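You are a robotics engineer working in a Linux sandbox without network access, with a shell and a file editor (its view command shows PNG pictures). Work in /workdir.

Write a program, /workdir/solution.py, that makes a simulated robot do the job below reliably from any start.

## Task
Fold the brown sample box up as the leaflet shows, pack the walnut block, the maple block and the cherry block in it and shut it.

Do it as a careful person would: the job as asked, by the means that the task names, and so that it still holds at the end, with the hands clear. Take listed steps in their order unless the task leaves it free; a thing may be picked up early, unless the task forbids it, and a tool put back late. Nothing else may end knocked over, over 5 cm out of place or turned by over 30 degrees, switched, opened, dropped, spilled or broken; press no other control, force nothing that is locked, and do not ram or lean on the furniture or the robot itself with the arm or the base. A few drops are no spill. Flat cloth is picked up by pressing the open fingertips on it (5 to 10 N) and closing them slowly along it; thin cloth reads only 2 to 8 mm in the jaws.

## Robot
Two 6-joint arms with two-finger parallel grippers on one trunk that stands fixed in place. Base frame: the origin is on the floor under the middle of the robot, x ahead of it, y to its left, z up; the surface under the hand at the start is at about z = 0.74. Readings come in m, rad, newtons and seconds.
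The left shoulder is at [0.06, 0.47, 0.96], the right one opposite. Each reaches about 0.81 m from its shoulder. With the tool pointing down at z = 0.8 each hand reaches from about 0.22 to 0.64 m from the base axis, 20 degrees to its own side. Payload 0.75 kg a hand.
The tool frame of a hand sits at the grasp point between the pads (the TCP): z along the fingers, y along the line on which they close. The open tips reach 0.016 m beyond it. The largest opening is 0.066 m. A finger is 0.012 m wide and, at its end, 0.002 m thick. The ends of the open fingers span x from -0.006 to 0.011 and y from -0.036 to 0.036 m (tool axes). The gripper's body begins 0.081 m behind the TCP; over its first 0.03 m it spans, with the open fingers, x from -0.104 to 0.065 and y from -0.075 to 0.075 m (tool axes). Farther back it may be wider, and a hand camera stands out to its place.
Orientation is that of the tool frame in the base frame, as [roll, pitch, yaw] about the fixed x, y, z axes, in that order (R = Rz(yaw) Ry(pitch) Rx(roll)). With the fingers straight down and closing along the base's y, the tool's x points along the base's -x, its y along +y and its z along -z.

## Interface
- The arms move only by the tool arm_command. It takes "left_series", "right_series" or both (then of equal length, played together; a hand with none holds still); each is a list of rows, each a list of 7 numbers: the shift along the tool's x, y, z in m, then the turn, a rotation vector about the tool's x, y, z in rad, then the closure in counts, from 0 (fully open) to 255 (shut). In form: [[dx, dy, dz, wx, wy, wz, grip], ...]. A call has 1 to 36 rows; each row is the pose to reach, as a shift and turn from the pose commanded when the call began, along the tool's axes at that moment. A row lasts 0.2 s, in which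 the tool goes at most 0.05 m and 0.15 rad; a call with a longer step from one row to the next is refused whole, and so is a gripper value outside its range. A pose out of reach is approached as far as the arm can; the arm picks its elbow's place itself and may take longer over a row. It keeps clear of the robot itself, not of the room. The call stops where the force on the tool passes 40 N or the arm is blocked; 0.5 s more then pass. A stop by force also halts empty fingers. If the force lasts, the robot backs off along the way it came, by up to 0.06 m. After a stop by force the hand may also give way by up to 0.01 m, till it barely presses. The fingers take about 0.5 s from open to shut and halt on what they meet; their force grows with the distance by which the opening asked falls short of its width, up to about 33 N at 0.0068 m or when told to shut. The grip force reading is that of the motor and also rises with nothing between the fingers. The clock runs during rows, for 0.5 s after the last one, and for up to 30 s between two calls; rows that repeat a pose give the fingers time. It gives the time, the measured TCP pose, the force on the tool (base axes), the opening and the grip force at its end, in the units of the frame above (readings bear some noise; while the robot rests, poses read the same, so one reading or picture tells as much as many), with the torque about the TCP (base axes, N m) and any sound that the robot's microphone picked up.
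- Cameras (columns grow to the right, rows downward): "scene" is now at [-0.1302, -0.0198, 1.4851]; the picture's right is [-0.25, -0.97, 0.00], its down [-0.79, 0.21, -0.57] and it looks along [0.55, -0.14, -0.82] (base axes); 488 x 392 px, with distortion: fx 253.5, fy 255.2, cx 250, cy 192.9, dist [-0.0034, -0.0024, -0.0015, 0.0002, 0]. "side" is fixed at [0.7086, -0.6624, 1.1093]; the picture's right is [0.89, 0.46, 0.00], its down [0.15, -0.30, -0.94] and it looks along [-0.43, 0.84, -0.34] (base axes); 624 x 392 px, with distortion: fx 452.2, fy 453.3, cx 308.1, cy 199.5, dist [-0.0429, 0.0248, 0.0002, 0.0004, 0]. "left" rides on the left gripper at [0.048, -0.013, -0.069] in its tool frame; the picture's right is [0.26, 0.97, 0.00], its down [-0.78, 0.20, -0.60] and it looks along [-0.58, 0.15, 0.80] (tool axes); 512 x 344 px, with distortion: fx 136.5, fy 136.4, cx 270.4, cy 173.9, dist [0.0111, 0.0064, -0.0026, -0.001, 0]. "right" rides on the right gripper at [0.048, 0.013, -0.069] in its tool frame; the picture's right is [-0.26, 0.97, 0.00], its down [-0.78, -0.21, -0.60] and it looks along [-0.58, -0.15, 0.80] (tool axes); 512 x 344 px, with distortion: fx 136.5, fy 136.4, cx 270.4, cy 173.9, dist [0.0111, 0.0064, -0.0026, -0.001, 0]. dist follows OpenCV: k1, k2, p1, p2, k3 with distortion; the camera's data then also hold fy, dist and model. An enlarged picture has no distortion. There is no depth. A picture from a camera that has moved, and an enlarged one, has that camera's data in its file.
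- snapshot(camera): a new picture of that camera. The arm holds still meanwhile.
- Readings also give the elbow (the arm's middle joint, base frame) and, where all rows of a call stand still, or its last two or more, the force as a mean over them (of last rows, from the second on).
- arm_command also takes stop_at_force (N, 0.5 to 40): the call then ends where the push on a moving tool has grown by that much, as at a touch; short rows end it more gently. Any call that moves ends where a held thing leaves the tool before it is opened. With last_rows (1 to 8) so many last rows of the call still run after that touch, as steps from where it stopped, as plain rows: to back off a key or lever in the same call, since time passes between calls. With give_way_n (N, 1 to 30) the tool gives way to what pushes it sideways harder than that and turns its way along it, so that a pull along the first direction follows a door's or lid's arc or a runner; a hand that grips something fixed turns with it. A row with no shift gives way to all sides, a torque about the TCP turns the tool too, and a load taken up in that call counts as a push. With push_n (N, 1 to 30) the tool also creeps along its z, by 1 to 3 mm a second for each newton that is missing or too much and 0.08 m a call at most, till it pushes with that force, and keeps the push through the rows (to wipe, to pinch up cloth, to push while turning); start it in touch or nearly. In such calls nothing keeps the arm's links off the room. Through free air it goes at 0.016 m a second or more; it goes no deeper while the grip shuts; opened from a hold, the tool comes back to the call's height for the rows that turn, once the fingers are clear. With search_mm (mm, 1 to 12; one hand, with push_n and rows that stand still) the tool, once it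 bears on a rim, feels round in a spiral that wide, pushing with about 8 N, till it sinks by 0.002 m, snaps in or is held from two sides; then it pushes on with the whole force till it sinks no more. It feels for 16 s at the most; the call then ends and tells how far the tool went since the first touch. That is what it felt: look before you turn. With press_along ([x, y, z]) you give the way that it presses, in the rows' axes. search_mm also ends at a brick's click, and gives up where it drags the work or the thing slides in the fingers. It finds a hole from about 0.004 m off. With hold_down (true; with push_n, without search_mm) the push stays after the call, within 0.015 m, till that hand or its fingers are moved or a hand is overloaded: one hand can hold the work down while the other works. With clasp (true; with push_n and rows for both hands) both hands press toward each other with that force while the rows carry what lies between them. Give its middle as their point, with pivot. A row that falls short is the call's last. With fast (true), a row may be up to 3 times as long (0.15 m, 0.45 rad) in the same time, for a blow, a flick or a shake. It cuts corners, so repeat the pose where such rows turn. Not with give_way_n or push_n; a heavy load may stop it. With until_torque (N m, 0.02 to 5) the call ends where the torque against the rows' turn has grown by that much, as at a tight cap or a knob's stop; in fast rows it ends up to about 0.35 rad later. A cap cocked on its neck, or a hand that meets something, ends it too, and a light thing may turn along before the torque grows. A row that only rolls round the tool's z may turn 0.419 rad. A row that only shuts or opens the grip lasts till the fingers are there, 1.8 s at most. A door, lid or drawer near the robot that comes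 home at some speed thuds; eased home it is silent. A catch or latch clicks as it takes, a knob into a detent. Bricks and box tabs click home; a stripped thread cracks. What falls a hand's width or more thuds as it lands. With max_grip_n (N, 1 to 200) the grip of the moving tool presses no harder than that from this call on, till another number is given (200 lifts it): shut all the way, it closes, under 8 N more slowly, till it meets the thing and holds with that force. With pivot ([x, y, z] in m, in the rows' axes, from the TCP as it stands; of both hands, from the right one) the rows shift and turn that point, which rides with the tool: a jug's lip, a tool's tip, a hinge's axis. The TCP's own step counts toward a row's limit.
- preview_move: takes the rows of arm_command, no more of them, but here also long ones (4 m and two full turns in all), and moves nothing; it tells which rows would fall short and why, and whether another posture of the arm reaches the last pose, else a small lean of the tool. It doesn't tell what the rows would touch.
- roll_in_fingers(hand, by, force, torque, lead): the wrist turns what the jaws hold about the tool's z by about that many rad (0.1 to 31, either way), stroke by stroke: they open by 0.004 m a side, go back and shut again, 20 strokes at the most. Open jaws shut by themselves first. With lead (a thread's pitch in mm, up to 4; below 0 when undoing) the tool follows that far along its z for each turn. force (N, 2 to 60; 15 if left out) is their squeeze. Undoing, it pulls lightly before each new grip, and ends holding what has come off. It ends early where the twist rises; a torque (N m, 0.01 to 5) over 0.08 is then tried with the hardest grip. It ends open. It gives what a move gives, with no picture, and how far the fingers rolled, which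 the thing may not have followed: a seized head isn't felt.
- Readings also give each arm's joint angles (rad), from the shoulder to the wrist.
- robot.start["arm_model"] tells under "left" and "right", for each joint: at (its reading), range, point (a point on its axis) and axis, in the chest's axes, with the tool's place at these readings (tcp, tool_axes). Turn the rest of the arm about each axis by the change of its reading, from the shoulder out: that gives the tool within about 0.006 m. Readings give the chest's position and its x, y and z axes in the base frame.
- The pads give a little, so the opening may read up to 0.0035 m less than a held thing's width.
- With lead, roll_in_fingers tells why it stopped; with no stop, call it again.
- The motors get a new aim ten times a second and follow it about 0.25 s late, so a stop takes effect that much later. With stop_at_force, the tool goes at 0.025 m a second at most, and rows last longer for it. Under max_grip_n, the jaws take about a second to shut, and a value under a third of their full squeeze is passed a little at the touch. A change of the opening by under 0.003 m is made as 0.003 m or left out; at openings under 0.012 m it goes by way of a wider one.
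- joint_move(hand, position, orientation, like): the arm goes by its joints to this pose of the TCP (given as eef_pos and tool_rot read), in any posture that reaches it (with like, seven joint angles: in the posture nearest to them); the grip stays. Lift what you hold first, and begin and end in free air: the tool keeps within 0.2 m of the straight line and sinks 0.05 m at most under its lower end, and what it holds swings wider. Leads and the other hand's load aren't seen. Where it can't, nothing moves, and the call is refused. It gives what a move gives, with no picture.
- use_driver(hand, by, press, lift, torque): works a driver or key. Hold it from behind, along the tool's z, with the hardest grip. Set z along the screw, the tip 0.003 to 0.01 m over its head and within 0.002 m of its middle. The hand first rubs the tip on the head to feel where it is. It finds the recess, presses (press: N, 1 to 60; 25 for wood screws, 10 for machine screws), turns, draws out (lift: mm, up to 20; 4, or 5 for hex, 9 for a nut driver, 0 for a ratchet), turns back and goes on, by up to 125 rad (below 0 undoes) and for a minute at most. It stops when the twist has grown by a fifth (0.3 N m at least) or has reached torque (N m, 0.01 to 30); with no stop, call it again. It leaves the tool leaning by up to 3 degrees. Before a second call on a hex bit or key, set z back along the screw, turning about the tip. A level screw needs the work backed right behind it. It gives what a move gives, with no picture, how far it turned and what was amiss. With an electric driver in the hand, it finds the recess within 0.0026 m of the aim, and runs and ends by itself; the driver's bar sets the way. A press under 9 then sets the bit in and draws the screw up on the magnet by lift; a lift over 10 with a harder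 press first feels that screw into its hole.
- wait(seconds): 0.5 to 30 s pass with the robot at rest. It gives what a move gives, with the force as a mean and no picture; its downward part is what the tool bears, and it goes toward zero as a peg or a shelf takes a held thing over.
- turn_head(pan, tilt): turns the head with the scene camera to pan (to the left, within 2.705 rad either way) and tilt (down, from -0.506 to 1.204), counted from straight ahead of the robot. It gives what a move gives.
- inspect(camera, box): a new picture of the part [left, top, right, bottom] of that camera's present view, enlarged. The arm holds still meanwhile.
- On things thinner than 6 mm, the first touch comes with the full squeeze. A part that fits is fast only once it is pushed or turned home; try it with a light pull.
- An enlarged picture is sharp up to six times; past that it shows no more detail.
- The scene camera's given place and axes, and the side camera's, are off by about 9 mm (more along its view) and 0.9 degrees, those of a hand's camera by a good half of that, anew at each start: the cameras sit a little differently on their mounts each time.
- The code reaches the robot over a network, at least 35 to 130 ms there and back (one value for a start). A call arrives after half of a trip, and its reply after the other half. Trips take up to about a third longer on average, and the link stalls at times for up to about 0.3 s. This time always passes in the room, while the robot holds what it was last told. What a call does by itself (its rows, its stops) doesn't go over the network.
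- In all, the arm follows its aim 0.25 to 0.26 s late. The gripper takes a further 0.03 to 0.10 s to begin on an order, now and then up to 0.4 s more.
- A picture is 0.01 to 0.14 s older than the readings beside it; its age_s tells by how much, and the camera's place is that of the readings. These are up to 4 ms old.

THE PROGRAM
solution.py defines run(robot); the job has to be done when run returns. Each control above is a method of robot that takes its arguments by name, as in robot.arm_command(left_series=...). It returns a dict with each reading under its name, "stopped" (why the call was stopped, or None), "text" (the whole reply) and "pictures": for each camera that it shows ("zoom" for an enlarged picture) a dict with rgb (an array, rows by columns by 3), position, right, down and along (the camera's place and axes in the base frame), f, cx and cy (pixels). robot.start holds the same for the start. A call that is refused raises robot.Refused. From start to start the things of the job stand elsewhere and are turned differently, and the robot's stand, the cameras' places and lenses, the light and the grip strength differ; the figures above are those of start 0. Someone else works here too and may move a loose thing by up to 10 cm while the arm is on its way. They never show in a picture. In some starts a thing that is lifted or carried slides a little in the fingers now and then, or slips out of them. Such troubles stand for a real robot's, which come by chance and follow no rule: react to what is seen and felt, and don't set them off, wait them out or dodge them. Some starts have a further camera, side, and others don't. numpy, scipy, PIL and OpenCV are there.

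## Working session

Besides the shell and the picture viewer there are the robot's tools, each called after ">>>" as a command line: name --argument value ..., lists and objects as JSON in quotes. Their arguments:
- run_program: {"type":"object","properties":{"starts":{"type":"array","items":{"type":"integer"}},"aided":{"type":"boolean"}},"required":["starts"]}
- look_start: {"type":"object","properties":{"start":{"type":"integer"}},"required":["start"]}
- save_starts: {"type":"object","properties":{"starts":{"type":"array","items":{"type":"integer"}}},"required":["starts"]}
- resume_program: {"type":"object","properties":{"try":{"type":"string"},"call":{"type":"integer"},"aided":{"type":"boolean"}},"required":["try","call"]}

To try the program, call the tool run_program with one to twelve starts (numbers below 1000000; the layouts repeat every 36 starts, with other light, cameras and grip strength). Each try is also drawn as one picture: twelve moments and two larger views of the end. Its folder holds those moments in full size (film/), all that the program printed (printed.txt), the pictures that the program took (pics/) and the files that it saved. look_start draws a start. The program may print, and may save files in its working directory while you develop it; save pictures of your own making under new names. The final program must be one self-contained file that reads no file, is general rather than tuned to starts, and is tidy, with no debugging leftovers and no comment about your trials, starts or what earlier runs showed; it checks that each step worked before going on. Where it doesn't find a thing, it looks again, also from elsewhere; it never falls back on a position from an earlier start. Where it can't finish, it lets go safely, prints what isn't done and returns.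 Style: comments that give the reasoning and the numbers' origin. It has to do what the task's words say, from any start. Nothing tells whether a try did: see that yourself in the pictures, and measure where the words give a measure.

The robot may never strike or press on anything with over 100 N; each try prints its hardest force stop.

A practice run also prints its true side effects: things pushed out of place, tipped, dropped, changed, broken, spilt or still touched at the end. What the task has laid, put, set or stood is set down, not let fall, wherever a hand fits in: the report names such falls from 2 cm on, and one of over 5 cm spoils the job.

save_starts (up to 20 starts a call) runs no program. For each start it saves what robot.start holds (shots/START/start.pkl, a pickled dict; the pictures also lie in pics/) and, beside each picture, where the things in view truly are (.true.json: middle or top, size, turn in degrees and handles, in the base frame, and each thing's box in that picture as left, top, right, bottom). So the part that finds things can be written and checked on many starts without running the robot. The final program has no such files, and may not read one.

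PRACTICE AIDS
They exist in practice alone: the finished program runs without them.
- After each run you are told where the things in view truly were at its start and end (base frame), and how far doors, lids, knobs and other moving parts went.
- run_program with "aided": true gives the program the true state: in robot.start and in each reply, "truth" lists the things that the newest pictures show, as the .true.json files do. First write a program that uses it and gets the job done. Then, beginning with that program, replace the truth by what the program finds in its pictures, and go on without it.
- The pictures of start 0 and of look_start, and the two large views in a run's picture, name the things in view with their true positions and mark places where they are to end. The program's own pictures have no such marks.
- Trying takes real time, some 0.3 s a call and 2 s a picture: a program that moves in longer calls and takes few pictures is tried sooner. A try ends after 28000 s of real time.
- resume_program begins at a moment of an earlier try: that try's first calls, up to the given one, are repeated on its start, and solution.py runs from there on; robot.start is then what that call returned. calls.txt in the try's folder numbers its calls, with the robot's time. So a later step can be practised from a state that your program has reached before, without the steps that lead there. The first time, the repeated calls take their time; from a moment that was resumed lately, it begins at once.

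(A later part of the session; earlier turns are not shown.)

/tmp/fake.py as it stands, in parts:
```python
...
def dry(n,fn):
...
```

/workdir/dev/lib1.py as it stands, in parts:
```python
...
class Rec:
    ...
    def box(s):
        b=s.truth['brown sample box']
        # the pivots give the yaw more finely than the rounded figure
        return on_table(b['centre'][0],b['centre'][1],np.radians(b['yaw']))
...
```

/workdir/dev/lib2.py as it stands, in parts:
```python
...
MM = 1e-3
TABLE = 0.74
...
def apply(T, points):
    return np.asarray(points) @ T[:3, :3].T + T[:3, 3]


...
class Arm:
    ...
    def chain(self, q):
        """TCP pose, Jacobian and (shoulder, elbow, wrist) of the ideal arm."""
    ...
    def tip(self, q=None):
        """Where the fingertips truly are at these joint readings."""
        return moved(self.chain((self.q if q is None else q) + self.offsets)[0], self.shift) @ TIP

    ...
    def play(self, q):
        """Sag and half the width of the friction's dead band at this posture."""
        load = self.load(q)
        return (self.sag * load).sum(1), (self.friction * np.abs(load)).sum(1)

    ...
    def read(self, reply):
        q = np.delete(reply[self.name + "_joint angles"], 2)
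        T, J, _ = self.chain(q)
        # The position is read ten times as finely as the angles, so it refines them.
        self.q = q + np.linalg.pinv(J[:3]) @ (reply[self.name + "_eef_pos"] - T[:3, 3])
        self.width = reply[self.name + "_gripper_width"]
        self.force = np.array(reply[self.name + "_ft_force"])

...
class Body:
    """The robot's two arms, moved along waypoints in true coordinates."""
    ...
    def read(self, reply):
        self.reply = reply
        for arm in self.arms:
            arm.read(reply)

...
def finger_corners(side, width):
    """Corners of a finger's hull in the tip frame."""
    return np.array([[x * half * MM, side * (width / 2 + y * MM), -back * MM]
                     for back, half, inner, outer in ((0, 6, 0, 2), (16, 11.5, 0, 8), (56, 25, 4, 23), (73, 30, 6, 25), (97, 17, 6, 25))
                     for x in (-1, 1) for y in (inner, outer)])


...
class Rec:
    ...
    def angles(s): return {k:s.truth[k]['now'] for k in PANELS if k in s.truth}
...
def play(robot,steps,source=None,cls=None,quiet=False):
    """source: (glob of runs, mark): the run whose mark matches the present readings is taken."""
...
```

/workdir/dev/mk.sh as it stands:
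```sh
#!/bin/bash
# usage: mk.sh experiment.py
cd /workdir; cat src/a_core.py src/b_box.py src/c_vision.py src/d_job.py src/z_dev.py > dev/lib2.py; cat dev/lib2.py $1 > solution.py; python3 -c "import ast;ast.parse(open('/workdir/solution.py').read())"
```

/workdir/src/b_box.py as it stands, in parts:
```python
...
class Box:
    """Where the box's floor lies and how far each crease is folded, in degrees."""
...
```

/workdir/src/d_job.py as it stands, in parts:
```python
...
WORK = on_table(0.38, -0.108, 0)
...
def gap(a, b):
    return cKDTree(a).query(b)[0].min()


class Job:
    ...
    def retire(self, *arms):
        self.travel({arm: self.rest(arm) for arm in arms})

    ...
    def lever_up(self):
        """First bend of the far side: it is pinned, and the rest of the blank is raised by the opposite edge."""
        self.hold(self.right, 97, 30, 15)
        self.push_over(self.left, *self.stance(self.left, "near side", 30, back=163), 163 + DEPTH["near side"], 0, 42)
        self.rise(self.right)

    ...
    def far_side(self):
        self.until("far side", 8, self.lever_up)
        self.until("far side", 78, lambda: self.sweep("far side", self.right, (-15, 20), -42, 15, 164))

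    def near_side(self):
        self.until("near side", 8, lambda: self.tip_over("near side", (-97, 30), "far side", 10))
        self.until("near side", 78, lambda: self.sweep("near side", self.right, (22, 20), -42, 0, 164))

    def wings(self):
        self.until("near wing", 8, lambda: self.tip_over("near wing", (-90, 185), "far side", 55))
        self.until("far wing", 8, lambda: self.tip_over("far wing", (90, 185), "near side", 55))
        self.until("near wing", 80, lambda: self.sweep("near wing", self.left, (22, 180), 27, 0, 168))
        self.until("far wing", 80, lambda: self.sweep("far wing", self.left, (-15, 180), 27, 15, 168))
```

```bash
cd /workdir; cp /tmp/fake.py dev/fake.py; cat > dev/dry.py <<'E'
# kinematic dry run with a rough collision model (no simulation)
exec(open('/workdir/dev/fake.py').read())
def grid(x,y,z,st=8):
    a=[np.linspace(l,h,int((h-l)/st)+2) for l,h in (x,y,z)]
    P=np.array(list(itertools.product(*a))); keep=sum((P[:,i]==a[i][0])|(P[:,i]==a[i][-1]) for i in range(3))>0
    return P[keep]*MM
def hand_points(arm,q,w):
    F=[]
    for side in (1,-1):
        c=finger_corners(side,w).reshape(5,4,3)
        for a,b in zip(c[:-1],c[1:]):
            for s in np.linspace(0,1,5): F.append(a+s*(b-a))
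    F=np.vstack(F); y=13*arm.sign
    B=np.vstack([grid((-18,18),(-80,80),(-125,-97)),grid((30,66),(y-16,y+16),(-105,-72)),grid((-106,-60),(-22,22),(-165,-115)),grid((-40,40),(-40,40),(-215,-125),12)])
    T=arm.tip(q); _,_,(sh,el,wr)=arm.chain(q)
    A=np.vstack([a+s*(b-a) for a,b in ((sh,el),(el,wr)) for s in np.linspace(0,1,15)])
    return apply(T,F),apply(T,B),A
def watch(job,verbose=True):
    body=job.body; job.tag=''
    def move(paths,**o):
        R={arm:Body.rows(arm,pts) for arm,pts in paths.items()}; n=max(map(len,R.values())); worst=[9,9,9,9,9]
        for i in range(n):
            for arm,rows in R.items():
                q,w,p=rows[min(i,len(rows)-1)]; arm.planned=arm.q=q; arm.opening=w; arm.width=max(w,0.035); arm.push=p
            H=[hand_points(a,a.q,a.opening) for a in job.arms]; P=[np.vstack(h[:2]) for h in H]
            d=min(gap(*P),gap(H[0][2],P[1])-0.04,gap(H[1][2],P[0])-0.04)
            allp=np.vstack(P); deck=np.hypot(np.maximum(allp[:,0]-0.17,0),np.maximum(allp[:,2]-0.833,0)).min()
            worst=np.minimum(worst,[d,min(h[1][:,2].min() for h in H)-TABLE,deck,min(a.q[4] for a in job.arms),min(a.q[2] for a in job.arms)])
        job.nrows+=n; job.ncalls+=1
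        if verbose and (worst[0]<0.025 or worst[1]<0.03 or worst[2]<0.015 or worst[3]<0.4): print('   ',job.ncalls,'hands %.0f body-table %.0f deck %.0f q4 %.2f q2 %.2f'%(*(np.array(worst[:3])*1e3),*worst[3:]))
        return None
    body.move=move; job.ncalls=0; job.note=lambda *a,**k:None; job.slow=False
E
cat > /tmp/t4.py <<'E'
exec(open('/workdir/dev/dry.py').read())
def g(job):
    watch(job); job.box=Box(WORK)
    def until(name,angle,action,tries=3):
        print(name,angle); action(); job.retire(*job.arms); job.box.angles[name]=17 if angle<20 else 88
    job.until=until
    job.far_side(); job.near_side(); job.wings(); print(job.nrows,job.ncalls)
dry(1,g)
E
cat > dev/x1.py <<'E'
def run(robot):
    play(robot,['begin','clear_table','place_blank','far_side','near_side','wings'],quiet=True)
E
dev/mk.sh dev/x1.py; python3 /tmp/t4.py
```

```text
far side 8Traceback (most recent call last):
  File "/tmp/t4.py", line 8, in <module>
    dry(1,g)
    ~~~^^^^^
  File "<string>", line 24, in dry
  File "/tmp/t4.py", line 7, in g
    job.far_side(); job.near_side(); job.wings(); print(job.nrows,job.ncalls)
    ~~~~~~~~~~~~^^
  File "<string>", line 890, in far_side
  File "/tmp/t4.py", line 5, in until
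    print(name,angle); action(); job.retire(*job.arms); job.box.angles[name]=17 if angle<20 else 88
                       ~~~~~~^^
  File "<string>", line 842, in lever_up
  File "<string>", line 830, in push_over
  File "<string>", line 600, in move
  File "<string>", line 21, in move
  File "<string>", line 252, in rows
Trouble: the left hand cannot go straight to [ 0.324 -0.078  0.872]
```

```bash
cd /workdir; sed -i 's/"near side", 30, back=163)/"near side", 30, 15, back=163)/' src/d_job.py; dev/mk.sh dev/x1.py; python3 /tmp/t4.py
```

```text
far side 8
far side 78
    17 hands 25 body-table 52 deck 115 q4 0.66 q2 1.12
near side 8
    27 hands 18 body-table 82 deck 33 q4 0.68 q2 1.15
    28 hands 18 body-table 82 deck 33 q4 0.70 q2 1.15
near side 78
    38 hands 13 body-table 52 deck 23 q4 0.59 q2 0.94
    39 hands 16 body-table 52 deck 62 q4 0.68 q2 0.94
near wing 8
far wing 8
near wing 80
    69 hands 13 body-table 52 deck 35 q4 0.64 q2 1.05
    70 hands 15 body-table 52 deck 64 q4 0.70 q2 1.05
far wing 80
900 85
```

```bash
cd /workdir; sed -i 's/(-15, 20), -42/(-15, 35), -45/; s/(22, 20), -42/(22, 35), -45/; s/(22, 180), 27/(22, 165), 27/; s/(-15, 180), 27/(-15, 165), 27/' src/d_job.py; dev/mk.sh dev/x1.py; python3 /tmp/t4.py
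```

```text
far side 8
far side 78
near side 8
    27 hands 18 body-table 82 deck 33 q4 0.68 q2 1.15
    28 hands 18 body-table 82 deck 33 q4 0.70 q2 1.15
near side 78
near wing 8
far wing 8
near wing 80
    69 hands 24 body-table 52 deck 35 q4 0.64 q2 1.14
far wing 80
900 85
```

>>> run_program --starts '[5,2,3]' --aided true

```text
start 5: the program ran to its end; ended at 382 s after 222 calls; force stops 0; side effects: sample box left dust is still touched; picture: runs/028_start5/film.png
truly, at the start (base frame, m): brown sample box middle [0.329, 0.026, 0.741], turned 23.0 degrees; walnut block middle [0.564, 0.159, 0.749], turned -75.0 degrees; brown sample box inside top [0.328, 0.028, 0.743], turned 23.0 degrees; maple block middle [0.552, 0.032, 0.749], turned -17.0 degrees; cherry block middle [0.608, -0.079, 0.749], turned -91.0 degrees; brown sample box left front ear middle [0.276, -0.113, 0.741], turned to -0.0 degrees (shut 90.0, open 0.0); brown sample box inner wall middle [0.391, -0.117, 0.741], turned to 0.0 degrees (shut 90.0, open 0.0); brown sample box wall top middle [0.381, -0.093, 0.741], turned to -0.0 degrees (shut 90.0, open 0.0); brown sample box front wall middle [0.371, -0.069, 0.741], turned to -0.0 degrees (shut 90.0, open 0.0); brown sample box left side middle [0.234, -0.015, 0.741], turned to 0.0 degrees (shut 90.0, open 0.0); brown sample box right front ear middle [0.467, -0.03, 0.741], turned to -0.0 degrees (shut 90.0, open 0.0); brown sample box back wall middle [0.288, 0.122, 0.741], turned to -0.0 degrees (shut 90.0, open 0.0); brown sample box left back ear middle [0.193, 0.08, 0.741], turned to 0.0 degrees (shut 90.0, open 0.0); brown sample box lid middle [0.248, 0.213, 0.741], turned to -0.0 degrees (shut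 90.0, open 0.0); brown sample box left lid wing middle [0.161, 0.178, 0.741], turned to 0.0 degrees (shut 90.0, open 0.0); brown sample box right side middle [0.425, 0.068, 0.741], turned to 0.0 degrees (shut 90.0, open 0.0)
truly, at the end (base frame, m): brown sample box middle [0.366, -0.085, 0.742], turned -5.0 degrees; walnut block middle [0.532, 0.268, 0.749], turned 1.0 degrees; brown sample box inside top [0.366, -0.084, 0.743], turned -5.0 degrees; maple block middle [0.53, 0.348, 0.749], turned 1.0 degrees; cherry block middle [0.53, -0.336, 0.749], turned 179.0 degrees; brown sample box left lid wing middle [0.289, 0.128, 0.741], turned to -0.0 degrees (shut 90.0, open 0.0); brown sample box left back ear middle [0.28, 0.023, 0.762], turned to -24.7 degrees (shut 90.0, open 0.0); brown sample box lid middle [0.383, 0.117, 0.741], turned to 0.0 degrees (shut 90.0, open 0.0); brown sample box back wall middle [0.375, 0.019, 0.741], turned to -0.0 degrees (shut 90.0, open 0.0); brown sample box lid flap middle [0.39, 0.211, 0.742], turned to 0.0 degrees (shut 90.0, open 0.0); brown sample box right lid wing middle [0.477, 0.112, 0.742], turned to 1.3 degrees (shut 90.0, open 0.0); brown sample box left side middle [0.282, -0.079, 0.764], turned to 83.0 degrees (shut 90.0, open 0.0); brown sample box right back ear middle [0.464, 0.011, 0.762], turned to -2.7 degrees (shut 90.0, open 0.0); brown sample box right side middle [0.455, -0.093, 0.763], turned to 71.5 degrees (shut 90.0, open 0.0); brown sample box left front ear middle [0.262, -0.181, 0.762], turned to -24.7 degrees (shut 90.0, open 0.0); brown sample box front wall middle [0.358, -0.189, 0.742], turned to 0.2 degrees (shut 90.0, open 0.0)
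truly, parts that move: brown sample box left front ear turns from 90 (shut) to 0 (open) degrees: -0 at the start, -39.7 to -0 on the way, -24.7 at the end; brown sample box inner wall turns from 90 (shut) to 0 (open) degrees: 0 at the start, 0 to 0 on the way, -0 at the end; brown sample box wall top turns from 90 (shut) to 0 (open) degrees: -0 at the start, -0 to -0 on the way, -0 at the end; brown sample box front wall turns from 90 (shut) to 0 (open) degrees: -0 at the start, -0 to 2.3 on the way, 0.2 at the end; brown sample box left side turns from 90 (shut) to 0 (open) degrees: 0 at the start, 0 to 150.5 on the way, 83 at the end; brown sample box right front ear turns from 90 (shut) to 0 (open) degrees: -0 at the start, -14.6 to -0 on the way, -2.7 at the end; brown sample box back wall turns from 90 (shut) to 0 (open) degrees: -0 at the start, -0 to 12.9 on the way, -0 at the end; brown sample box left back ear turns from 90 (shut) to 0 (open) degrees: 0 at the start, -39.7 to 1.1 on the way, -24.7 at the end
real s 333 calls 222

start 2: the program ran to its end; ended at 353 s after 221 calls; force stops 0; side effects: none; picture: runs/028_start2/film.png
truly, at the start (base frame, m): brown sample box middle [0.291, 0.064, 0.741], turned -10.0 degrees; walnut block middle [0.483, 0.154, 0.749], turned 69.0 degrees; brown sample box inside top [0.291, 0.066, 0.743], turned -10.0 degrees; maple block middle [0.591, 0.263, 0.749], turned -83.0 degrees; cherry block middle [0.485, -0.045, 0.749], turned 130.0 degrees; brown sample box front wall middle [0.272, -0.039, 0.741], turned to -0.0 degrees (shut 90.0, open 0.0); brown sample box wall top middle [0.268, -0.064, 0.741], turned to -0.0 degrees (shut 90.0, open 0.0); brown sample box inner wall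 middle [0.263, -0.089, 0.741], turned to 0.0 degrees (shut 90.0, open 0.0); brown sample box right front ear middle [0.374, -0.06, 0.741], turned to -0.0 degrees (shut 90.0, open 0.0); brown sample box left front ear middle [0.17, -0.022, 0.741], turned to -0.0 degrees (shut 90.0, open 0.0); brown sample box right lid wing middle [0.421, 0.25, 0.741], turned to 0.0 degrees (shut 90.0, open 0.0); brown sample box right side middle [0.394, 0.045, 0.741], turned to 0.0 degrees (shut 90.0, open 0.0); brown sample box lid flap middle [0.344, 0.357, 0.741], turned to 0.0 degrees (shut 90.0, open 0.0); brown sample box lid middle [0.327, 0.264, 0.741], turned to 0.0 degrees (shut 90.0, open 0.0); brown sample box left side middle [0.189, 0.083, 0.741], turned to 0.0 degrees (shut 90.0, open 0.0); brown sample box right back ear middle [0.412, 0.148, 0.741], turned to 0.0 degrees (shut 90.0, open 0.0)
truly, at the end (base frame, m): brown sample box middle [0.352, -0.072, 0.742], turned -8.0 degrees; walnut block middle [0.525, 0.365, 0.749], turned -179.0 degrees; brown sample box inside top [0.352, -0.07, 0.743], turned -8.0 degrees; maple block middle [0.524, 0.434, 0.749], turned 2.0 degrees; cherry block middle [0.534, -0.341, 0.749], turned -179.0 degrees; brown sample box inner wall middle [0.329, -0.226, 0.742], turned to -0.0 degrees (shut 90.0, open 0.0); brown sample box lid flap middle [0.396, 0.223, 0.742], turned to 0.0 degrees (shut 90.0, open 0.0); brown sample box wall top middle [0.333, -0.201, 0.742], turned to -0.0 degrees (shut 90.0, open 0.0); brown sample box right front ear middle [0.428, -0.191, 0.762], turned to -8.2 degrees (shut 90.0, open 0.0); brown sample box front wall middle [0.337, -0.175, 0.742], turned to 0.5 degrees (shut 90.0, open 0.0);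 brown sample box left front ear middle [0.234, -0.162, 0.746], turned to 0.0 degrees (shut 90.0, open 0.0); brown sample box left lid wing middle [0.289, 0.146, 0.742], turned to 1.4 degrees (shut 90.0, open 0.0); brown sample box lid middle [0.382, 0.129, 0.742], turned to -0.0 degrees (shut 90.0, open 0.0); brown sample box right side middle [0.44, -0.085, 0.763], turned to 72.0 degrees (shut 90.0, open 0.0); brown sample box right lid wing middle [0.476, 0.118, 0.742], turned to 1.3 degrees (shut 90.0, open 0.0); brown sample box left side middle [0.25, -0.057, 0.746], turned to 12.6 degrees (shut 90.0, open 0.0)
truly, parts that move: brown sample box front wall turns from 90 (shut) to 0 (open) degrees: -0 at the start, -0 to 2.6 on the way, 0.5 at the end; brown sample box wall top turns from 90 (shut) to 0 (open) degrees: -0 at the start, -0 to -0 on the way, -0 at the end; brown sample box inner wall turns from 90 (shut) to 0 (open) degrees: 0 at the start, 0 to 0 on the way, -0 at the end; brown sample box right front ear turns from 90 (shut) to 0 (open) degrees: -0 at the start, -22 to 0.1 on the way, -8.2 at the end; brown sample box left front ear turns from 90 (shut) to 0 (open) degrees: -0 at the start, -0 to -0 on the way, 0 at the end; brown sample box right lid wing turns from 90 (shut) to 0 (open) degrees: 0 at the start, 0 to 3.5 on the way, 1.3 at the end; brown sample box right side turns from 90 (shut) to 0 (open) degrees: 0 at the start, 0 to 144.9 on the way, 72 at the end; brown sample box lid flap turns from 90 (shut) to 0 (open) degrees: 0 at the start, 0 to 0 on the way, 0 at the end
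real s 312 calls 221

start 3: the program ran to its end; ended at 328 s after 215 calls; force stops 0; side effects: none; picture: runs/028_start3/film.png
truly, at the start (base frame, m): brown sample box middle [0.311, -0.057, 0.741], turned -2.0 degrees; walnut block middle [0.584, 0.267, 0.749], turned -34.0 degrees; brown sample box inside top [0.311, -0.055, 0.743], turned -2.0 degrees; maple block middle [0.503, 0.118, 0.749], turned 54.0 degrees; cherry block middle [0.529, -0.192, 0.749], turned -130.0 degrees; brown sample box front wall middle [0.308, -0.161, 0.741], turned to -0.0 degrees (shut 90.0, open 0.0); brown sample box wall top middle [0.307, -0.187, 0.741], turned to -0.0 degrees (shut 90.0, open 0.0); brown sample box right front ear middle [0.412, -0.167, 0.741], turned to -0.0 degrees (shut 90.0, open 0.0); brown sample box right side middle [0.415, -0.06, 0.741], turned to 0.0 degrees (shut 90.0, open 0.0); brown sample box inner wall middle [0.306, -0.213, 0.741], turned to 0.0 degrees (shut 90.0, open 0.0); brown sample box lid middle [0.317, 0.146, 0.741], turned to 0.0 degrees (shut 90.0, open 0.0); brown sample box back wall middle [0.314, 0.047, 0.741], turned to -0.0 degrees (shut 90.0, open 0.0); brown sample box left front ear middle [0.204, -0.161, 0.741], turned to -0.0 degrees (shut 90.0, open 0.0); brown sample box left side middle [0.207, -0.054, 0.741], turned to 0.0 degrees (shut 90.0, open 0.0); brown sample box right lid wing middle [0.411, 0.146, 0.741], turned to 0.0 degrees (shut 90.0, open 0.0); brown sample box right back ear middle [0.418, 0.044, 0.741], turned to 0.0 degrees (shut 90.0, open 0.0)
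truly, at the end (base frame, m): brown sample box middle [0.341, -0.081, 0.742], turned -7.0 degrees; walnut block middle [0.53, 0.258, 0.749], turned 0.0 degrees; brown sample box inside top [0.342, -0.079, 0.743], turned -7.0 degrees; maple block middle [0.53, 0.37, 0.749], turned -180.0 degrees; cherry block middle [0.524, -0.346, 0.749], turned 179.0 degrees; brown sample box inner wall middle [0.321, -0.235, 0.742], turned to -0.0 degrees (shut 90.0, open 0.0); brown sample box lid flap middle [0.38, 0.214, 0.742], turned to 0.0 degrees (shut 90.0, open 0.0); brown sample box wall top middle [0.324, -0.21, 0.742], turned to -0.0 degrees (shut 90.0, open 0.0); brown sample box right front ear middle [0.417, -0.199, 0.762], turned to -3.2 degrees (shut 90.0, open 0.0); brown sample box front wall middle [0.328, -0.184, 0.742], turned to 0.4 degrees (shut 90.0, open 0.0); brown sample box left front ear middle [0.225, -0.173, 0.746], turned to 0.0 degrees (shut 90.0, open 0.0); brown sample box left lid wing middle [0.275, 0.136, 0.742], turned to 1.4 degrees (shut 90.0, open 0.0); brown sample box lid middle [0.368, 0.12, 0.741], turned to 0.0 degrees (shut 90.0, open 0.0); brown sample box right side middle [0.43, -0.093, 0.763], turned to 71.1 degrees (shut 90.0, open 0.0); brown sample box right lid wing middle [0.462, 0.111, 0.742], turned to 1.3 degrees (shut 90.0, open 0.0); brown sample box left side middle [0.239, -0.068, 0.746], turned to 12.1 degrees (shut 90.0, open 0.0)
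truly, parts that move: brown sample box front wall turns from 90 (shut) to 0 (open) degrees: -0 at the start, -0 to 2.1 on the way, 0.4 at the end; brown sample box wall top turns from 90 (shut) to 0 (open) degrees: -0 at the start, -0 to -0 on the way, -0 at the end; brown sample box right front ear turns from 90 (shut) to 0 (open) degrees: -0 at the start, -14.6 to -0 on the way, -3.2 at the end; brown sample box right side turns from 90 (shut) to 0 (open) degrees: 0 at the start, 0 to 142 on the way, 71.1 at the end; brown sample box inner wall turns from 90 (shut) to 0 (open) degrees: 0 at the start, 0 to 0 on the way, -0 at the end; brown sample box lid turns from 90 (shut) to 0 (open) degrees: 0 at the start, -0.1 to 5.5 on the way, 0 at the end; brown sample box back wall turns from 90 (shut) to 0 (open) degrees: -0 at the start, -0 to 12.6 on the way, -0 at the end; brown sample box left front ear turns from 90 (shut) to 0 (open) degrees: -0 at the start, -0 to -0 on the way, 0 at the end
real s 287 calls 215
```

```bash
cd /workdir; sed -n '/== far_side/,$p' runs/028_start5/out.txt | cut -c1-200 | head -90
```

```text
== far_side
   down 103 [-100.4   25.7    4.5] [-1.4  1.4  0.6] w66.0 g0.0 [-4.4 11.6 13.1] [0.388, -0.104] y2 t0 
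   grip 105 [-99.6  25.1   3.4] [-0.5  0.9 -0.5] w51.6 g3.7 [-9.   1.  11.1] [0.388, -0.104] y2 t0 
   arc 11 107 [-97.6  23.9  39.9] [-1.9 -0.4 -3.1] w45.1 g4.4 [-11.4   2.   -8. ] [0.392, -0.105] y2 t10 fw=1 bw=3 fs=10 ns=2 fw=1
   arc 22 109 [-86.4  23.5  79.5] [-1.5 -0.7 -1.4] w45.1 g3.9 [-10.5  -0.4  -6.2] [0.396, -0.105] y2 t21 fw=2 bw=6 fs=21 ns=5 fw=2
   arc 33 111 [-68.2  23.4 115.1] [-0.9 -0.8 -0.9] w44.9 g4.0 [-9.7 -0.5 -3.6] [0.403, -0.105] y2 t32 fw=2 bw=9 fs=32 ns=5 fw=3
   arc 42 113 [-51.7  23.2 137.4] [-5.1 -1.2 -6.2] w45.1 g4.3 [-20.1  17.3   2.8] [0.409, -0.105] y2 t39 fw=2 bw=12 fs=39 ns=7 fw=4
    look 119 [0.384, -0.103] y-1 t0 fs=9 ns=1 fbe?=1 fw=1
    look 122 [0.384, -0.104] y-1 t0 fs=9 ns=1 fbe=1 fw=1
   down 125 [ 95.9 -38.6   2.6] [-1.8  0.6 -1.3] w65.5 g0.1 [ 2.6 -0.2  7.4] [0.385, -0.104] y-1 t0 fs=9 ns=1 fbe=1 fw?=1
   grip 127 [ 96.4 -39.4   1.9] [-1.3 -0.2 -2. ] w57.1 g5.1 [11.7  2.5  7.5] [0.385, -0.104] y-1 t0 fs=9 ns=1 fbe=1 fw?=1
   arc 53 129 [ 81.7 -43.5  29.6] [-1.5 -4.3 -1.2] w46.3 g3.3 [16.9  2.8 -3.8] [0.381, -0.106] y-3 t0 fs=52 ns=1 fbe=1 fw?=1
   arc 90 131 [ 59.7 -39.8  36. ] [-1.9 -0.5  0.4] w44.2 g2.1 [21.4  8.  -3.9] [0.381, -0.106] y-3 t0 fs=85 ns=1 fbe=1 fw?=1
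   arc 127 133 [ 39.6 -39.4  31.5] [-2.9 -0.1  1.1] w43.7 g0.9 [16.5  7.4 -0.9] [0.381, -0.106] y-3 t0 fs=122 ns=1 fbe=1 fw?=1
   arc 164 135 [ 35.3 -38.   21. ] [4.9 1.1 6.4] w43.7 g0.3 [ 8.9  1.4 17.4] [0.381, -0.106] y-3 t0 fs=139 ns=1 ffe=-8 fbe=-8 fw?=1
    look 141 [0.378, -0.101] y-3 t0 fs=73 ns=1 ffe=-1 fbe?=-1 fw=1
    look 144 [0.379, -0.101] y-3 t0 fs=73 ns=1 ffe=-1 fbe=-1 fw?=1
   down 147 [ 76.8 -38.   32.3] [-1.9  1.3 -0.9] w66.0 g0.1 [-0.2  0.1  5.4] [0.379, -0.101] y-3 t0 fs=73 ns=1 ffe=-1 fbe=-1 fw?=1
   grip 149 [ 71.4 -38.8  31.3] [-1.4  0.5 -1.9] w45.1 g0.1 [18.1  8.7 -6.9] [0.379, -0.101] y-3 t0 fs=73 ns=1 ffe=-1 fbe=-1 fw?=1
   arc 97 151 [ 52.3 -38.2  33.3] [-5.2  1.4 -2.4] w45.6 g1.1 [16.7  8.2 -5.5] [0.379, -0.101] y-3 t0 fs=104 ns=1 ffe=-1 fbe=-1 fw?=1
   arc 121 153 [ 39.9 -39.1  29.3] [-5.1  0.4 -2.6] w45.6 g1.5 [17.8  9.2 -4.7] [0.379, -0.101] y-3 t0 fs=127 ns=1 ffe=-1 fbe=-1 fw?=1
   arc 146 155 [ 35.8 -39.5  25.4] [ 0.7 -0.3  2.1] w45.4 g0.9 [14.5  5.8  5.3] [0.379, -0.101] y-3 t0 fs=137 ns=1 ffe=-4 fbe=-4 fw?=1
   arc 164 157 [ 36.  -38.4  21. ] [5.6 0.5 6.4] w45.4 g0.4 [ 9.5  2.9 17.4] [0.379, -0.101] y-3 t0 fs=142 ns=1 ffe=-15 fbe=-15 fw?=1
    look 163 [0.375, -0.096] y-4 t0 fs=79 ns=1 ffe=-3 fbe?=-3 fw=1
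MARK far_side 163 t 277
== near_side
   pinch 168 [84.3 15.8 19.2] [-1.8  0.  -2.4] w1.9 g29.0 [-2.9 -3.2  3.5] [0.375, -0.096] y-4 t0 fs=80 ffe=-3 fbe=-3 nbe=1 fw?=1
   rolled 170 [ 35.3  14.5 127. ] [ 0.6 -1.4 -3.7] w1.9 g29.2 [13.4 14.  -5.4] [0.354, -0.095] y-4 t41 fw=2 bw=13 lid=6 fs=64 ns=41 ffe=-3 fbe=-3 nbe=1 fw?=1 nw=4
    look 176 [0.372, -0.096] y-5 t0 fw=1 fs=72 ns=13 ffe=-3 fbe?=-3 nbe?=1 fw=1 nw=1
    look 179 [0.372, -0.097] y-5 t0 fw=1 fs=72 ns=13 ffe=-3 fbe=-3 nbe=1 fw=1 nw=1
   down 182 [-97.9 -46.5   2. ] [-1.3 -1.4 -0.4] w63.8 g0.1 [-0.9 -1.3 12.5] [0.372, -0.097] y-5 t0 fw=1 fs=72 ns=13 ffe=-3 fbe=-3 nbe=1 fw?=1 nw?=1
   grip 184 [-98.6 -46.1   1.4] [-2.  -0.9 -1. ] w51.8 g3.4 [-11.2  -3.5  15.8] [0.372, -0.097] y-5 t0 fw=1 fs=72 ns=13 ffe=-3 fbe=-3 nbe=1 fw?=1 nw?=1
   arc 51 186 [-82.7 -46.6  24.6] [ 0.5 -1.6 -2.1] w44.9 g2.8 [-8.1 -3.  -9.8] [0.375, -0.097] y-5 t0 fs=72 ns=51 ffe=-3 fbe=-3 nbe=1 fw?=1 nw?=1
   arc 88 188 [-60.8 -45.2  33.7] [ 1.3 -0.4 -0.4] w44.6 g2.8 [-14.2 -13.2   2.2] [0.375, -0.097] y-5 t0 fs=72 ns=83 ffe=-3 fbe=-3 nbe=1 fw?=1 nw?=1
   arc 126 190 [-40.9 -45.1  29.3] [ 1.7 -0.3  0.3] w44.4 g1.4 [-10.   -9.    7.8] [0.375, -0.097] y-5 t0 fs=72 ns=122 ffe=-3 fbe=-3 nbe=1 fw?=1 nw?=1
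   arc 164 192 [-31.3 -44.3  20.6] [-1.   0.9  7.5] w44.9 g2.4 [-16.6 -15.9  26.3] [0.375, -0.097] y-5 t0 fs=72 ns=145 ffe=-3 nfe=-21 fbe=-3 nbe=-21 fw?=1 nw?=1
    look 198 [0.37, -0.09] y-5 t0 fs=72 ns=75 ffe=-3 nfe=-10 fbe?=-3 nbe?=-10 fw=1 nw=1
    look 201 [0.37, -0.091] y-5 t0 fs=72 ns=75 ffe=-3 nfe=-10 fbe=-3 nbe=-10 fw=1 nw?=1
   down 204 [-77.5 -44.5  32.3] [-0.4  0.5  0.1] w66.0 g0.0 [3.  2.  5.8] [0.37, -0.091] y-5 t0 fs=72 ns=75 ffe=-3 nfe=-10 fbe=-3 nbe=-10 fw?=1 nw?=1
   grip 206 [-71.5 -44.8  32. ] [-0.4  0.2 -0.2] w43.2 g0.0 [ -6.7 -10.4   3.4] [0.37, -0.092] y-5 t0 fs=72 ns=75 ffe=-3 nfe=-10 fbe=-3 nbe=-10 fw?=1 nw?=1
   arc 99 208 [-53.5 -44.5  34.2] [3.1 0.3 0.2] w43.4 g1.3 [-10.8 -10.1   2.5] [0.37, -0.092] y-5 t0 fs=72 ns=103 ffe=-3 nfe=-10 fbe=-3 nbe=-10 fw?=1 nw?=1
   arc 122 210 [-41.6 -44.9  29.3] [ 2.7 -0.1 -0.8] w43.4 g0.2 [-9.4 -9.3  5.7] [0.37, -0.092] y-5 t0 fs=72 ns=126 ffe=-3 nfe=-10 fbe=-3 nbe=-10 fw?=1 nw?=1
   arc 146 212 [-34.3 -44.6  22.7] [0.4 0.3 1.1] w43.7 g1.3 [-11.3 -11.   13.8] [0.37, -0.092] y-5 t0 fs=72 ns=143 ffe=-3 nfe=-18 fbe=-3 nbe=-18 fw?=1 nw?=1
   arc 164 214 [-31.3 -44.3  19.2] [-1.   0.8  6.2] w43.9 g3.0 [-16.8 -16.   25.3] [0.371, -0.092] y-5 t0 fs=72 ns=150 ffe=-3 nfe=-40 fbe=-3 nbe=-40 fw?=1 nw?=1
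    look 220 [0.366, -0.085] y-5 t0 fs=72 ns=83 ffe=-3 nfe=-25 fbe?=-3 nbe?=-25 fw=1 nw=1
MARK near_side 220 t 376
== wings
Traceback (most recent call last):
  File "solution.py", line 1027, in play
    getattr(job,step)() if isinstance(step,str) else step(job)
    ~~~~~~~~~~~~~~~~~^^
  File "solution.py", line 898, in wings
    self.until("near wing", 8, lambda: self.tip_over("near wing", (-90, 185), "far side", 55))
    ~~~~~~~~~~^^^^^^^^^^^^^^^^^^^^^^^^^^^^^^^^^^^^^^^^^^^^^^^^^^^^^^^^^^^^^^^^^^^^^^^^^^^^^^^^
  File "solution.py", line 883, in until
    action()
    ~~~~~~^^
  File "solution.py", line 898, in <lambda>
    self.until("near wing", 8, lambda: self.tip_over("near wing", (-90, 185), "far side", 55))
                                       ~~~~~~~~~~~~~^^^^^^^^^^^^^^^^^^^^^^^^^^^^^^^^^^^^^^^^^
  File "solution.py", line 857, in tip_over
    tip = self.pinch(self.right, handle, along, 10)
  File "solution.py", line 850, in pinch
    self.travel({arm: tip}, 0.03)
    ~~~~~~~~~~~^^^^^^^^^^^^^^^^^^
  File "solution.py", line 627, in travel
    if not self.move(paths, learn=True):
           ~~~~~~~~~^^^^^^^^^^^^^^^^^^^
  File "solution.py", line 600, in move
    stopped = self.body.move(paths, **options)
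  File "solution.py", line 263, in move
    postures, openings, pushes = zip(*self.rows(arm, points))
                                      ~~~~~~~~~^^^^^^^^^^^^^
  File "solution.py", line 245, in rows
    raise Trouble(f"the {arm.name} hand cannot reach {point.tip[:3, 3].round(3)}")
<run_path>.Trouble: the right hand cannot reach [ 0.459 -0.036  0.831]
MARK end 222 t 382
```

```bash
cd /workdir; sed -n '/== far_side/,$p' runs/028_start3/out.txt | cut -c1-200 | grep -v "down\|grip" | head -70; grep -h "MARK\|cal \|^G" runs/028_start*/out.txt
```

```text
== far_side
   arc 11 95 [-97.9  25.8  41.1] [-2.2  1.5 -2. ] w45.0 g4.7 [-10.8   4.1  -7.6] [0.377, -0.102] y0 t10 fw=2 bw=3 fs=10 ns=3 fw=1
   arc 22 97 [-86.7  24.8  80.3] [-1.8  0.6 -0.6] w44.8 g3.8 [-9.8  3.5 -5.4] [0.381, -0.102] y0 t21 fw=2 bw=6 fs=21 ns=5 fw=2
   arc 33 99 [-68.2  24.2 116.7] [-0.9 -0.   0.7] w44.6 g3.2 [-9.8 -0.8 -3.7] [0.388, -0.103] y0 t32 fw=2 bw=10 fs=32 ns=5 fw=3
   arc 42 101 [-51.3  24.3 137.9] [-4.7  0.1 -5.7] w45.0 g4.4 [-20.6  19.2   4.5] [0.394, -0.103] y0 t39 fw=2 bw=12 fs=39 ns=8 fw=4
    look 107 [0.369, -0.102] y-3 t0 fs=9 ns=1 fw=1
    look 110 [0.369, -0.102] y-3 t0 fs=9 ns=1 fw=1
   arc 53 117 [ 83.1 -44.4  29.7] [-0.2 -5.2 -1.1] w46.2 g4.1 [27.3  7.9 -3.4] [0.365, -0.105] y-5 t0 fs=49 ns=1 fw?=1
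   arc 90 119 [ 60.2 -40.6  36.8] [-1.4 -1.4  1.1] w43.9 g2.2 [18.7  6.6 -4.3] [0.365, -0.105] y-5 t0 fs=83 ns=1 fw?=1
   arc 127 121 [ 40.7 -40.   32.4] [-1.8 -0.7  2. ] w43.3 g0.4 [17.9  8.7  0.1] [0.365, -0.105] y-5 t0 fs=119 ns=1 fw?=1
   arc 164 123 [ 35.8 -38.3  21.9] [5.4 0.7 7.3] w43.3 g0.5 [10.5  2.1 17.1] [0.365, -0.105] y-5 t0 fs=139 ns=1 ffe=-8 fbe=-8 fw?=1
    look 129 [0.362, -0.101] y-5 t0 fs=72 ns=1 ffe=-1 fbe?=-1 fw=1
    look 132 [0.363, -0.102] y-5 t0 fs=72 ns=1 ffe=-1 fbe=-1 fw?=1
   arc 96 139 [ 51.9 -39.   34.2] [-6.   0.7 -1.5] w45.4 g1.1 [18.9  9.7 -5.3] [0.363, -0.103] y-5 t0 fs=106 ns=1 ffe=-1 fbe=-1 fw?=1
   arc 121 141 [ 41.4 -39.6  29.9] [-3.8 -0.1 -2.2] w45.4 g2.0 [17.   8.7 -6.5] [0.363, -0.103] y-5 t0 fs=126 ns=1 ffe=-1 fbe=-1 fw?=1
   arc 146 143 [ 37.  -39.5  25.5] [ 1.8 -0.5  2.1] w45.2 g0.8 [15.6  5.8  7.4] [0.363, -0.103] y-5 t0 fs=137 ns=1 ffe=-5 fbe=-5 fw?=1
   arc 164 145 [ 37.  -38.9  22.1] [ 6.5 -0.2  7.5] w45.0 g0.3 [11.2  1.7 18.4] [0.363, -0.103] y-5 t0 fs=142 ns=1 ffe=-15 fbe=-15 fw?=1
    look 151 [0.358, -0.096] y-5 t0 fs=78 ns=1 ffe=-3 fbe?=-3 fw=1
MARK far_side 151 t 232
== near_side
   pinch 156 [85.6 15.1 20.4] [-0.9 -0.8 -1.2] w1.7 g33.4 [4.9 1.7 4.8] [0.358, -0.096] y-5 t0 fs=79 ffe=-3 fbe=-3 nbe=1 fw?=1
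   rolled 158 [ 37.4  14.4 126.1] [ 2.4 -1.7 -4.7] w1.7 g33.6 [15.7 17.  -4.3] [0.338, -0.095] y-6 t41 fw=2 bw=13 lid=6 fs=63 ns=40 ffe=-3 fbe=-3 nbe=1 fw?=1 nw=4
    look 164 [0.354, -0.097] y-8 t0 fw=1 fs=71 ns=12 ffe=-3 fbe?=-3 nbe?=1 fw=1 nw=1
    look 167 [0.354, -0.097] y-8 t0 fw=1 fs=71 ns=12 ffe=-3 fbe=-3 nbe=1 fw=1 nw=1
  ! 169 near_side ["right hand out of reach, approached as far as the arm can: row 7 (row 7: the arm would meet the robot's body; short by 0.011 m and 0.0 rad)"]
   arc 50 172 [-97.3 -45.6  18.7] [0. 0. 0.] w65.7 g0.0 [3.4 4.4 6. ] [0.354, -0.097] y-8 t0 fw=1 fs=71 ns=12 ffe=-3 fbe=-3 nbe=1 fw?=1 nw?=1
   arc 88 173 [-97.3 -45.6  18.7] [0. 0. 0.] w65.7 g0.0 [3.4 4.4 6. ] [0.354, -0.097] y-8 t0 fw=1 fs=71 ns=12 ffe=-3 fbe=-3 nbe=1 fw?=1 nw?=1
   arc 126 174 [-97.3 -45.6  18.7] [0. 0. 0.] w65.7 g0.0 [3.4 4.4 6. ] [0.354, -0.097] y-8 t0 fw=1 fs=71 ns=12 ffe=-3 fbe=-3 nbe=1 fw?=1 nw?=1
   arc 164 175 [-97.3 -45.6  18.7] [0. 0. 0.] w65.7 g0.0 [3.4 4.4 6. ] [0.354, -0.097] y-8 t0 fw=1 fs=71 ns=12 ffe=-3 fbe=-3 nbe=1 fw?=1 nw?=1
    look 181 [0.35, -0.091] y-8 t0 fs=71 ns=12 ffe=-3 fbe?=-3 nbe?=1 fw=1 nw=1
    look 184 [0.35, -0.092] y-8 t0 fs=71 ns=12 ffe=-3 fbe=-3 nbe=1 fw=1 nw=1
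  ! 186 near_side ["right hand out of reach, approached as far as the arm can: row 7 (row 7: the arm would meet the robot's body; short by 0.01 m and 0.0 rad)"]
   arc 50 189 [-98.3 -44.8  18.6] [0. 0. 0.] w65.7 g0.0 [2.5 3.8 6.1] [0.35, -0.092] y-8 t0 fs=71 ns=12 ffe=-3 fbe=-3 nbe=1 fw?=1 nw?=1
   arc 88 190 [-98.3 -44.8  18.6] [0. 0. 0.] w65.7 g0.0 [2.5 3.8 6.1] [0.35, -0.092] y-8 t0 fs=71 ns=12 ffe=-3 fbe=-3 nbe=1 fw?=1 nw?=1
   arc 126 191 [-98.3 -44.8  18.6] [0. 0. 0.] w65.7 g0.0 [2.5 3.8 6.1] [0.35, -0.092] y-8 t0 fs=71 ns=12 ffe=-3 fbe=-3 nbe=1 fw?=1 nw?=1
   arc 164 192 [-98.3 -44.8  18.6] [0. 0. 0.] w65.7 g0.0 [2.5 3.8 6.1] [0.35, -0.092] y-8 t0 fs=71 ns=12 ffe=-3 fbe=-3 nbe=1 fw?=1 nw?=1
  ! 193 near_side ["right hand out of reach, approached as far as the arm can: row 1 (row 1: the arm would meet the robot's body; short by 0.008 m and 0.017 rad)"]
    look 198 [0.346, -0.087] y-8 t0 fs=71 ns=12 ffe=-3 fbe?=-3 nbe?=1 fw=1 nw=1
    look 201 [0.346, -0.087] y-8 t0 fs=71 ns=12 ffe=-3 fbe=-3 nbe=1 fw=1 nw=1
  ! 203 near_side ["right hand out of reach, approached as far as the arm can: row 5 (row 5: the arm would meet the robot's body; short by 0.004 m and 0.0 rad)"]
   arc 50 206 [-97.1 -45.1  36.4] [0. 0. 0.] w65.5 g0.1 [3.4 3.5 7. ] [0.346, -0.088] y-8 t0 fs=71 ns=12 ffe=-3 fbe=-3 nbe=1 fw?=1 nw?=1
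   arc 88 207 [-97.1 -45.1  36.4] [0. 0. 0.] w65.5 g0.1 [3.4 3.5 7. ] [0.346, -0.088] y-8 t0 fs=71 ns=12 ffe=-3 fbe=-3 nbe=1 fw?=1 nw?=1
   arc 126 208 [-97.1 -45.1  36.4] [0. 0. 0.] w65.5 g0.1 [3.4 3.5 7. ] [0.346, -0.088] y-8 t0 fs=71 ns=12 ffe=-3 fbe=-3 nbe=1 fw?=1 nw?=1
   arc 164 209 [-97.1 -45.1  36.4] [0. 0. 0.] w65.5 g0.1 [3.4 3.5 7. ] [0.346, -0.088] y-8 t0 fs=71 ns=12 ffe=-3 fbe=-3 nbe=1 fw?=1 nw?=1
    look 215 [0.341, -0.081] y-7 t0 fs=71 ns=12 ffe=-3 fbe?=-3 nbe?=1 fw=1 nw=1
Traceback (most recent call last):
  File "solution.py", line 1027, in play
    getattr(job,step)() if isinstance(step,str) else step(job)
    ~~~~~~~~~~~~~~~~~^^
  File "solution.py", line 895, in near_side
    self.until("near side", 78, lambda: self.sweep("near side", self.right, (22, 35), -45, 0, 164))
    ~~~~~~~~~~^^^^^^^^^^^^^^^^^^^^^^^^^^^^^^^^^^^^^^^^^^^^^^^^^^^^^^^^^^^^^^^^^^^^^^^^^^^^^^^^^^^^^
  File "solution.py", line 887, in until
    raise Trouble(f"the {name} does not stay up")
<run_path>.Trouble: the near side does not stay up
MARK end 215 t 328
cal 15 chi max 1.1 moved [0. 0.]
G [  0.452   0.186   0.      0.      0.    -11.222]
MARK begin 42 t 59
MARK clear_table 79 t 130
MARK place_blank 92 t 160
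MARK far_side 157 t 255
MARK end 221 t 352
cal 16 chi max 1.2 moved [0. 0.]
G [ 2.914 -0.523  0.     0.     0.     9.317]
MARK begin 42 t 58
MARK clear_table 79 t 125
MARK place_blank 86 t 139
MARK far_side 151 t 232
MARK end 215 t 328
cal 15 chi max 1.0 moved [0. 0.]
G [-1.146 -2.56   0.     0.     0.    -3.981]
MARK begin 42 t 62
MARK clear_table 79 t 134
MARK place_blank 98 t 177
MARK far_side 163 t 277
MARK near_side 220 t 376
MARK end 222 t 382
```

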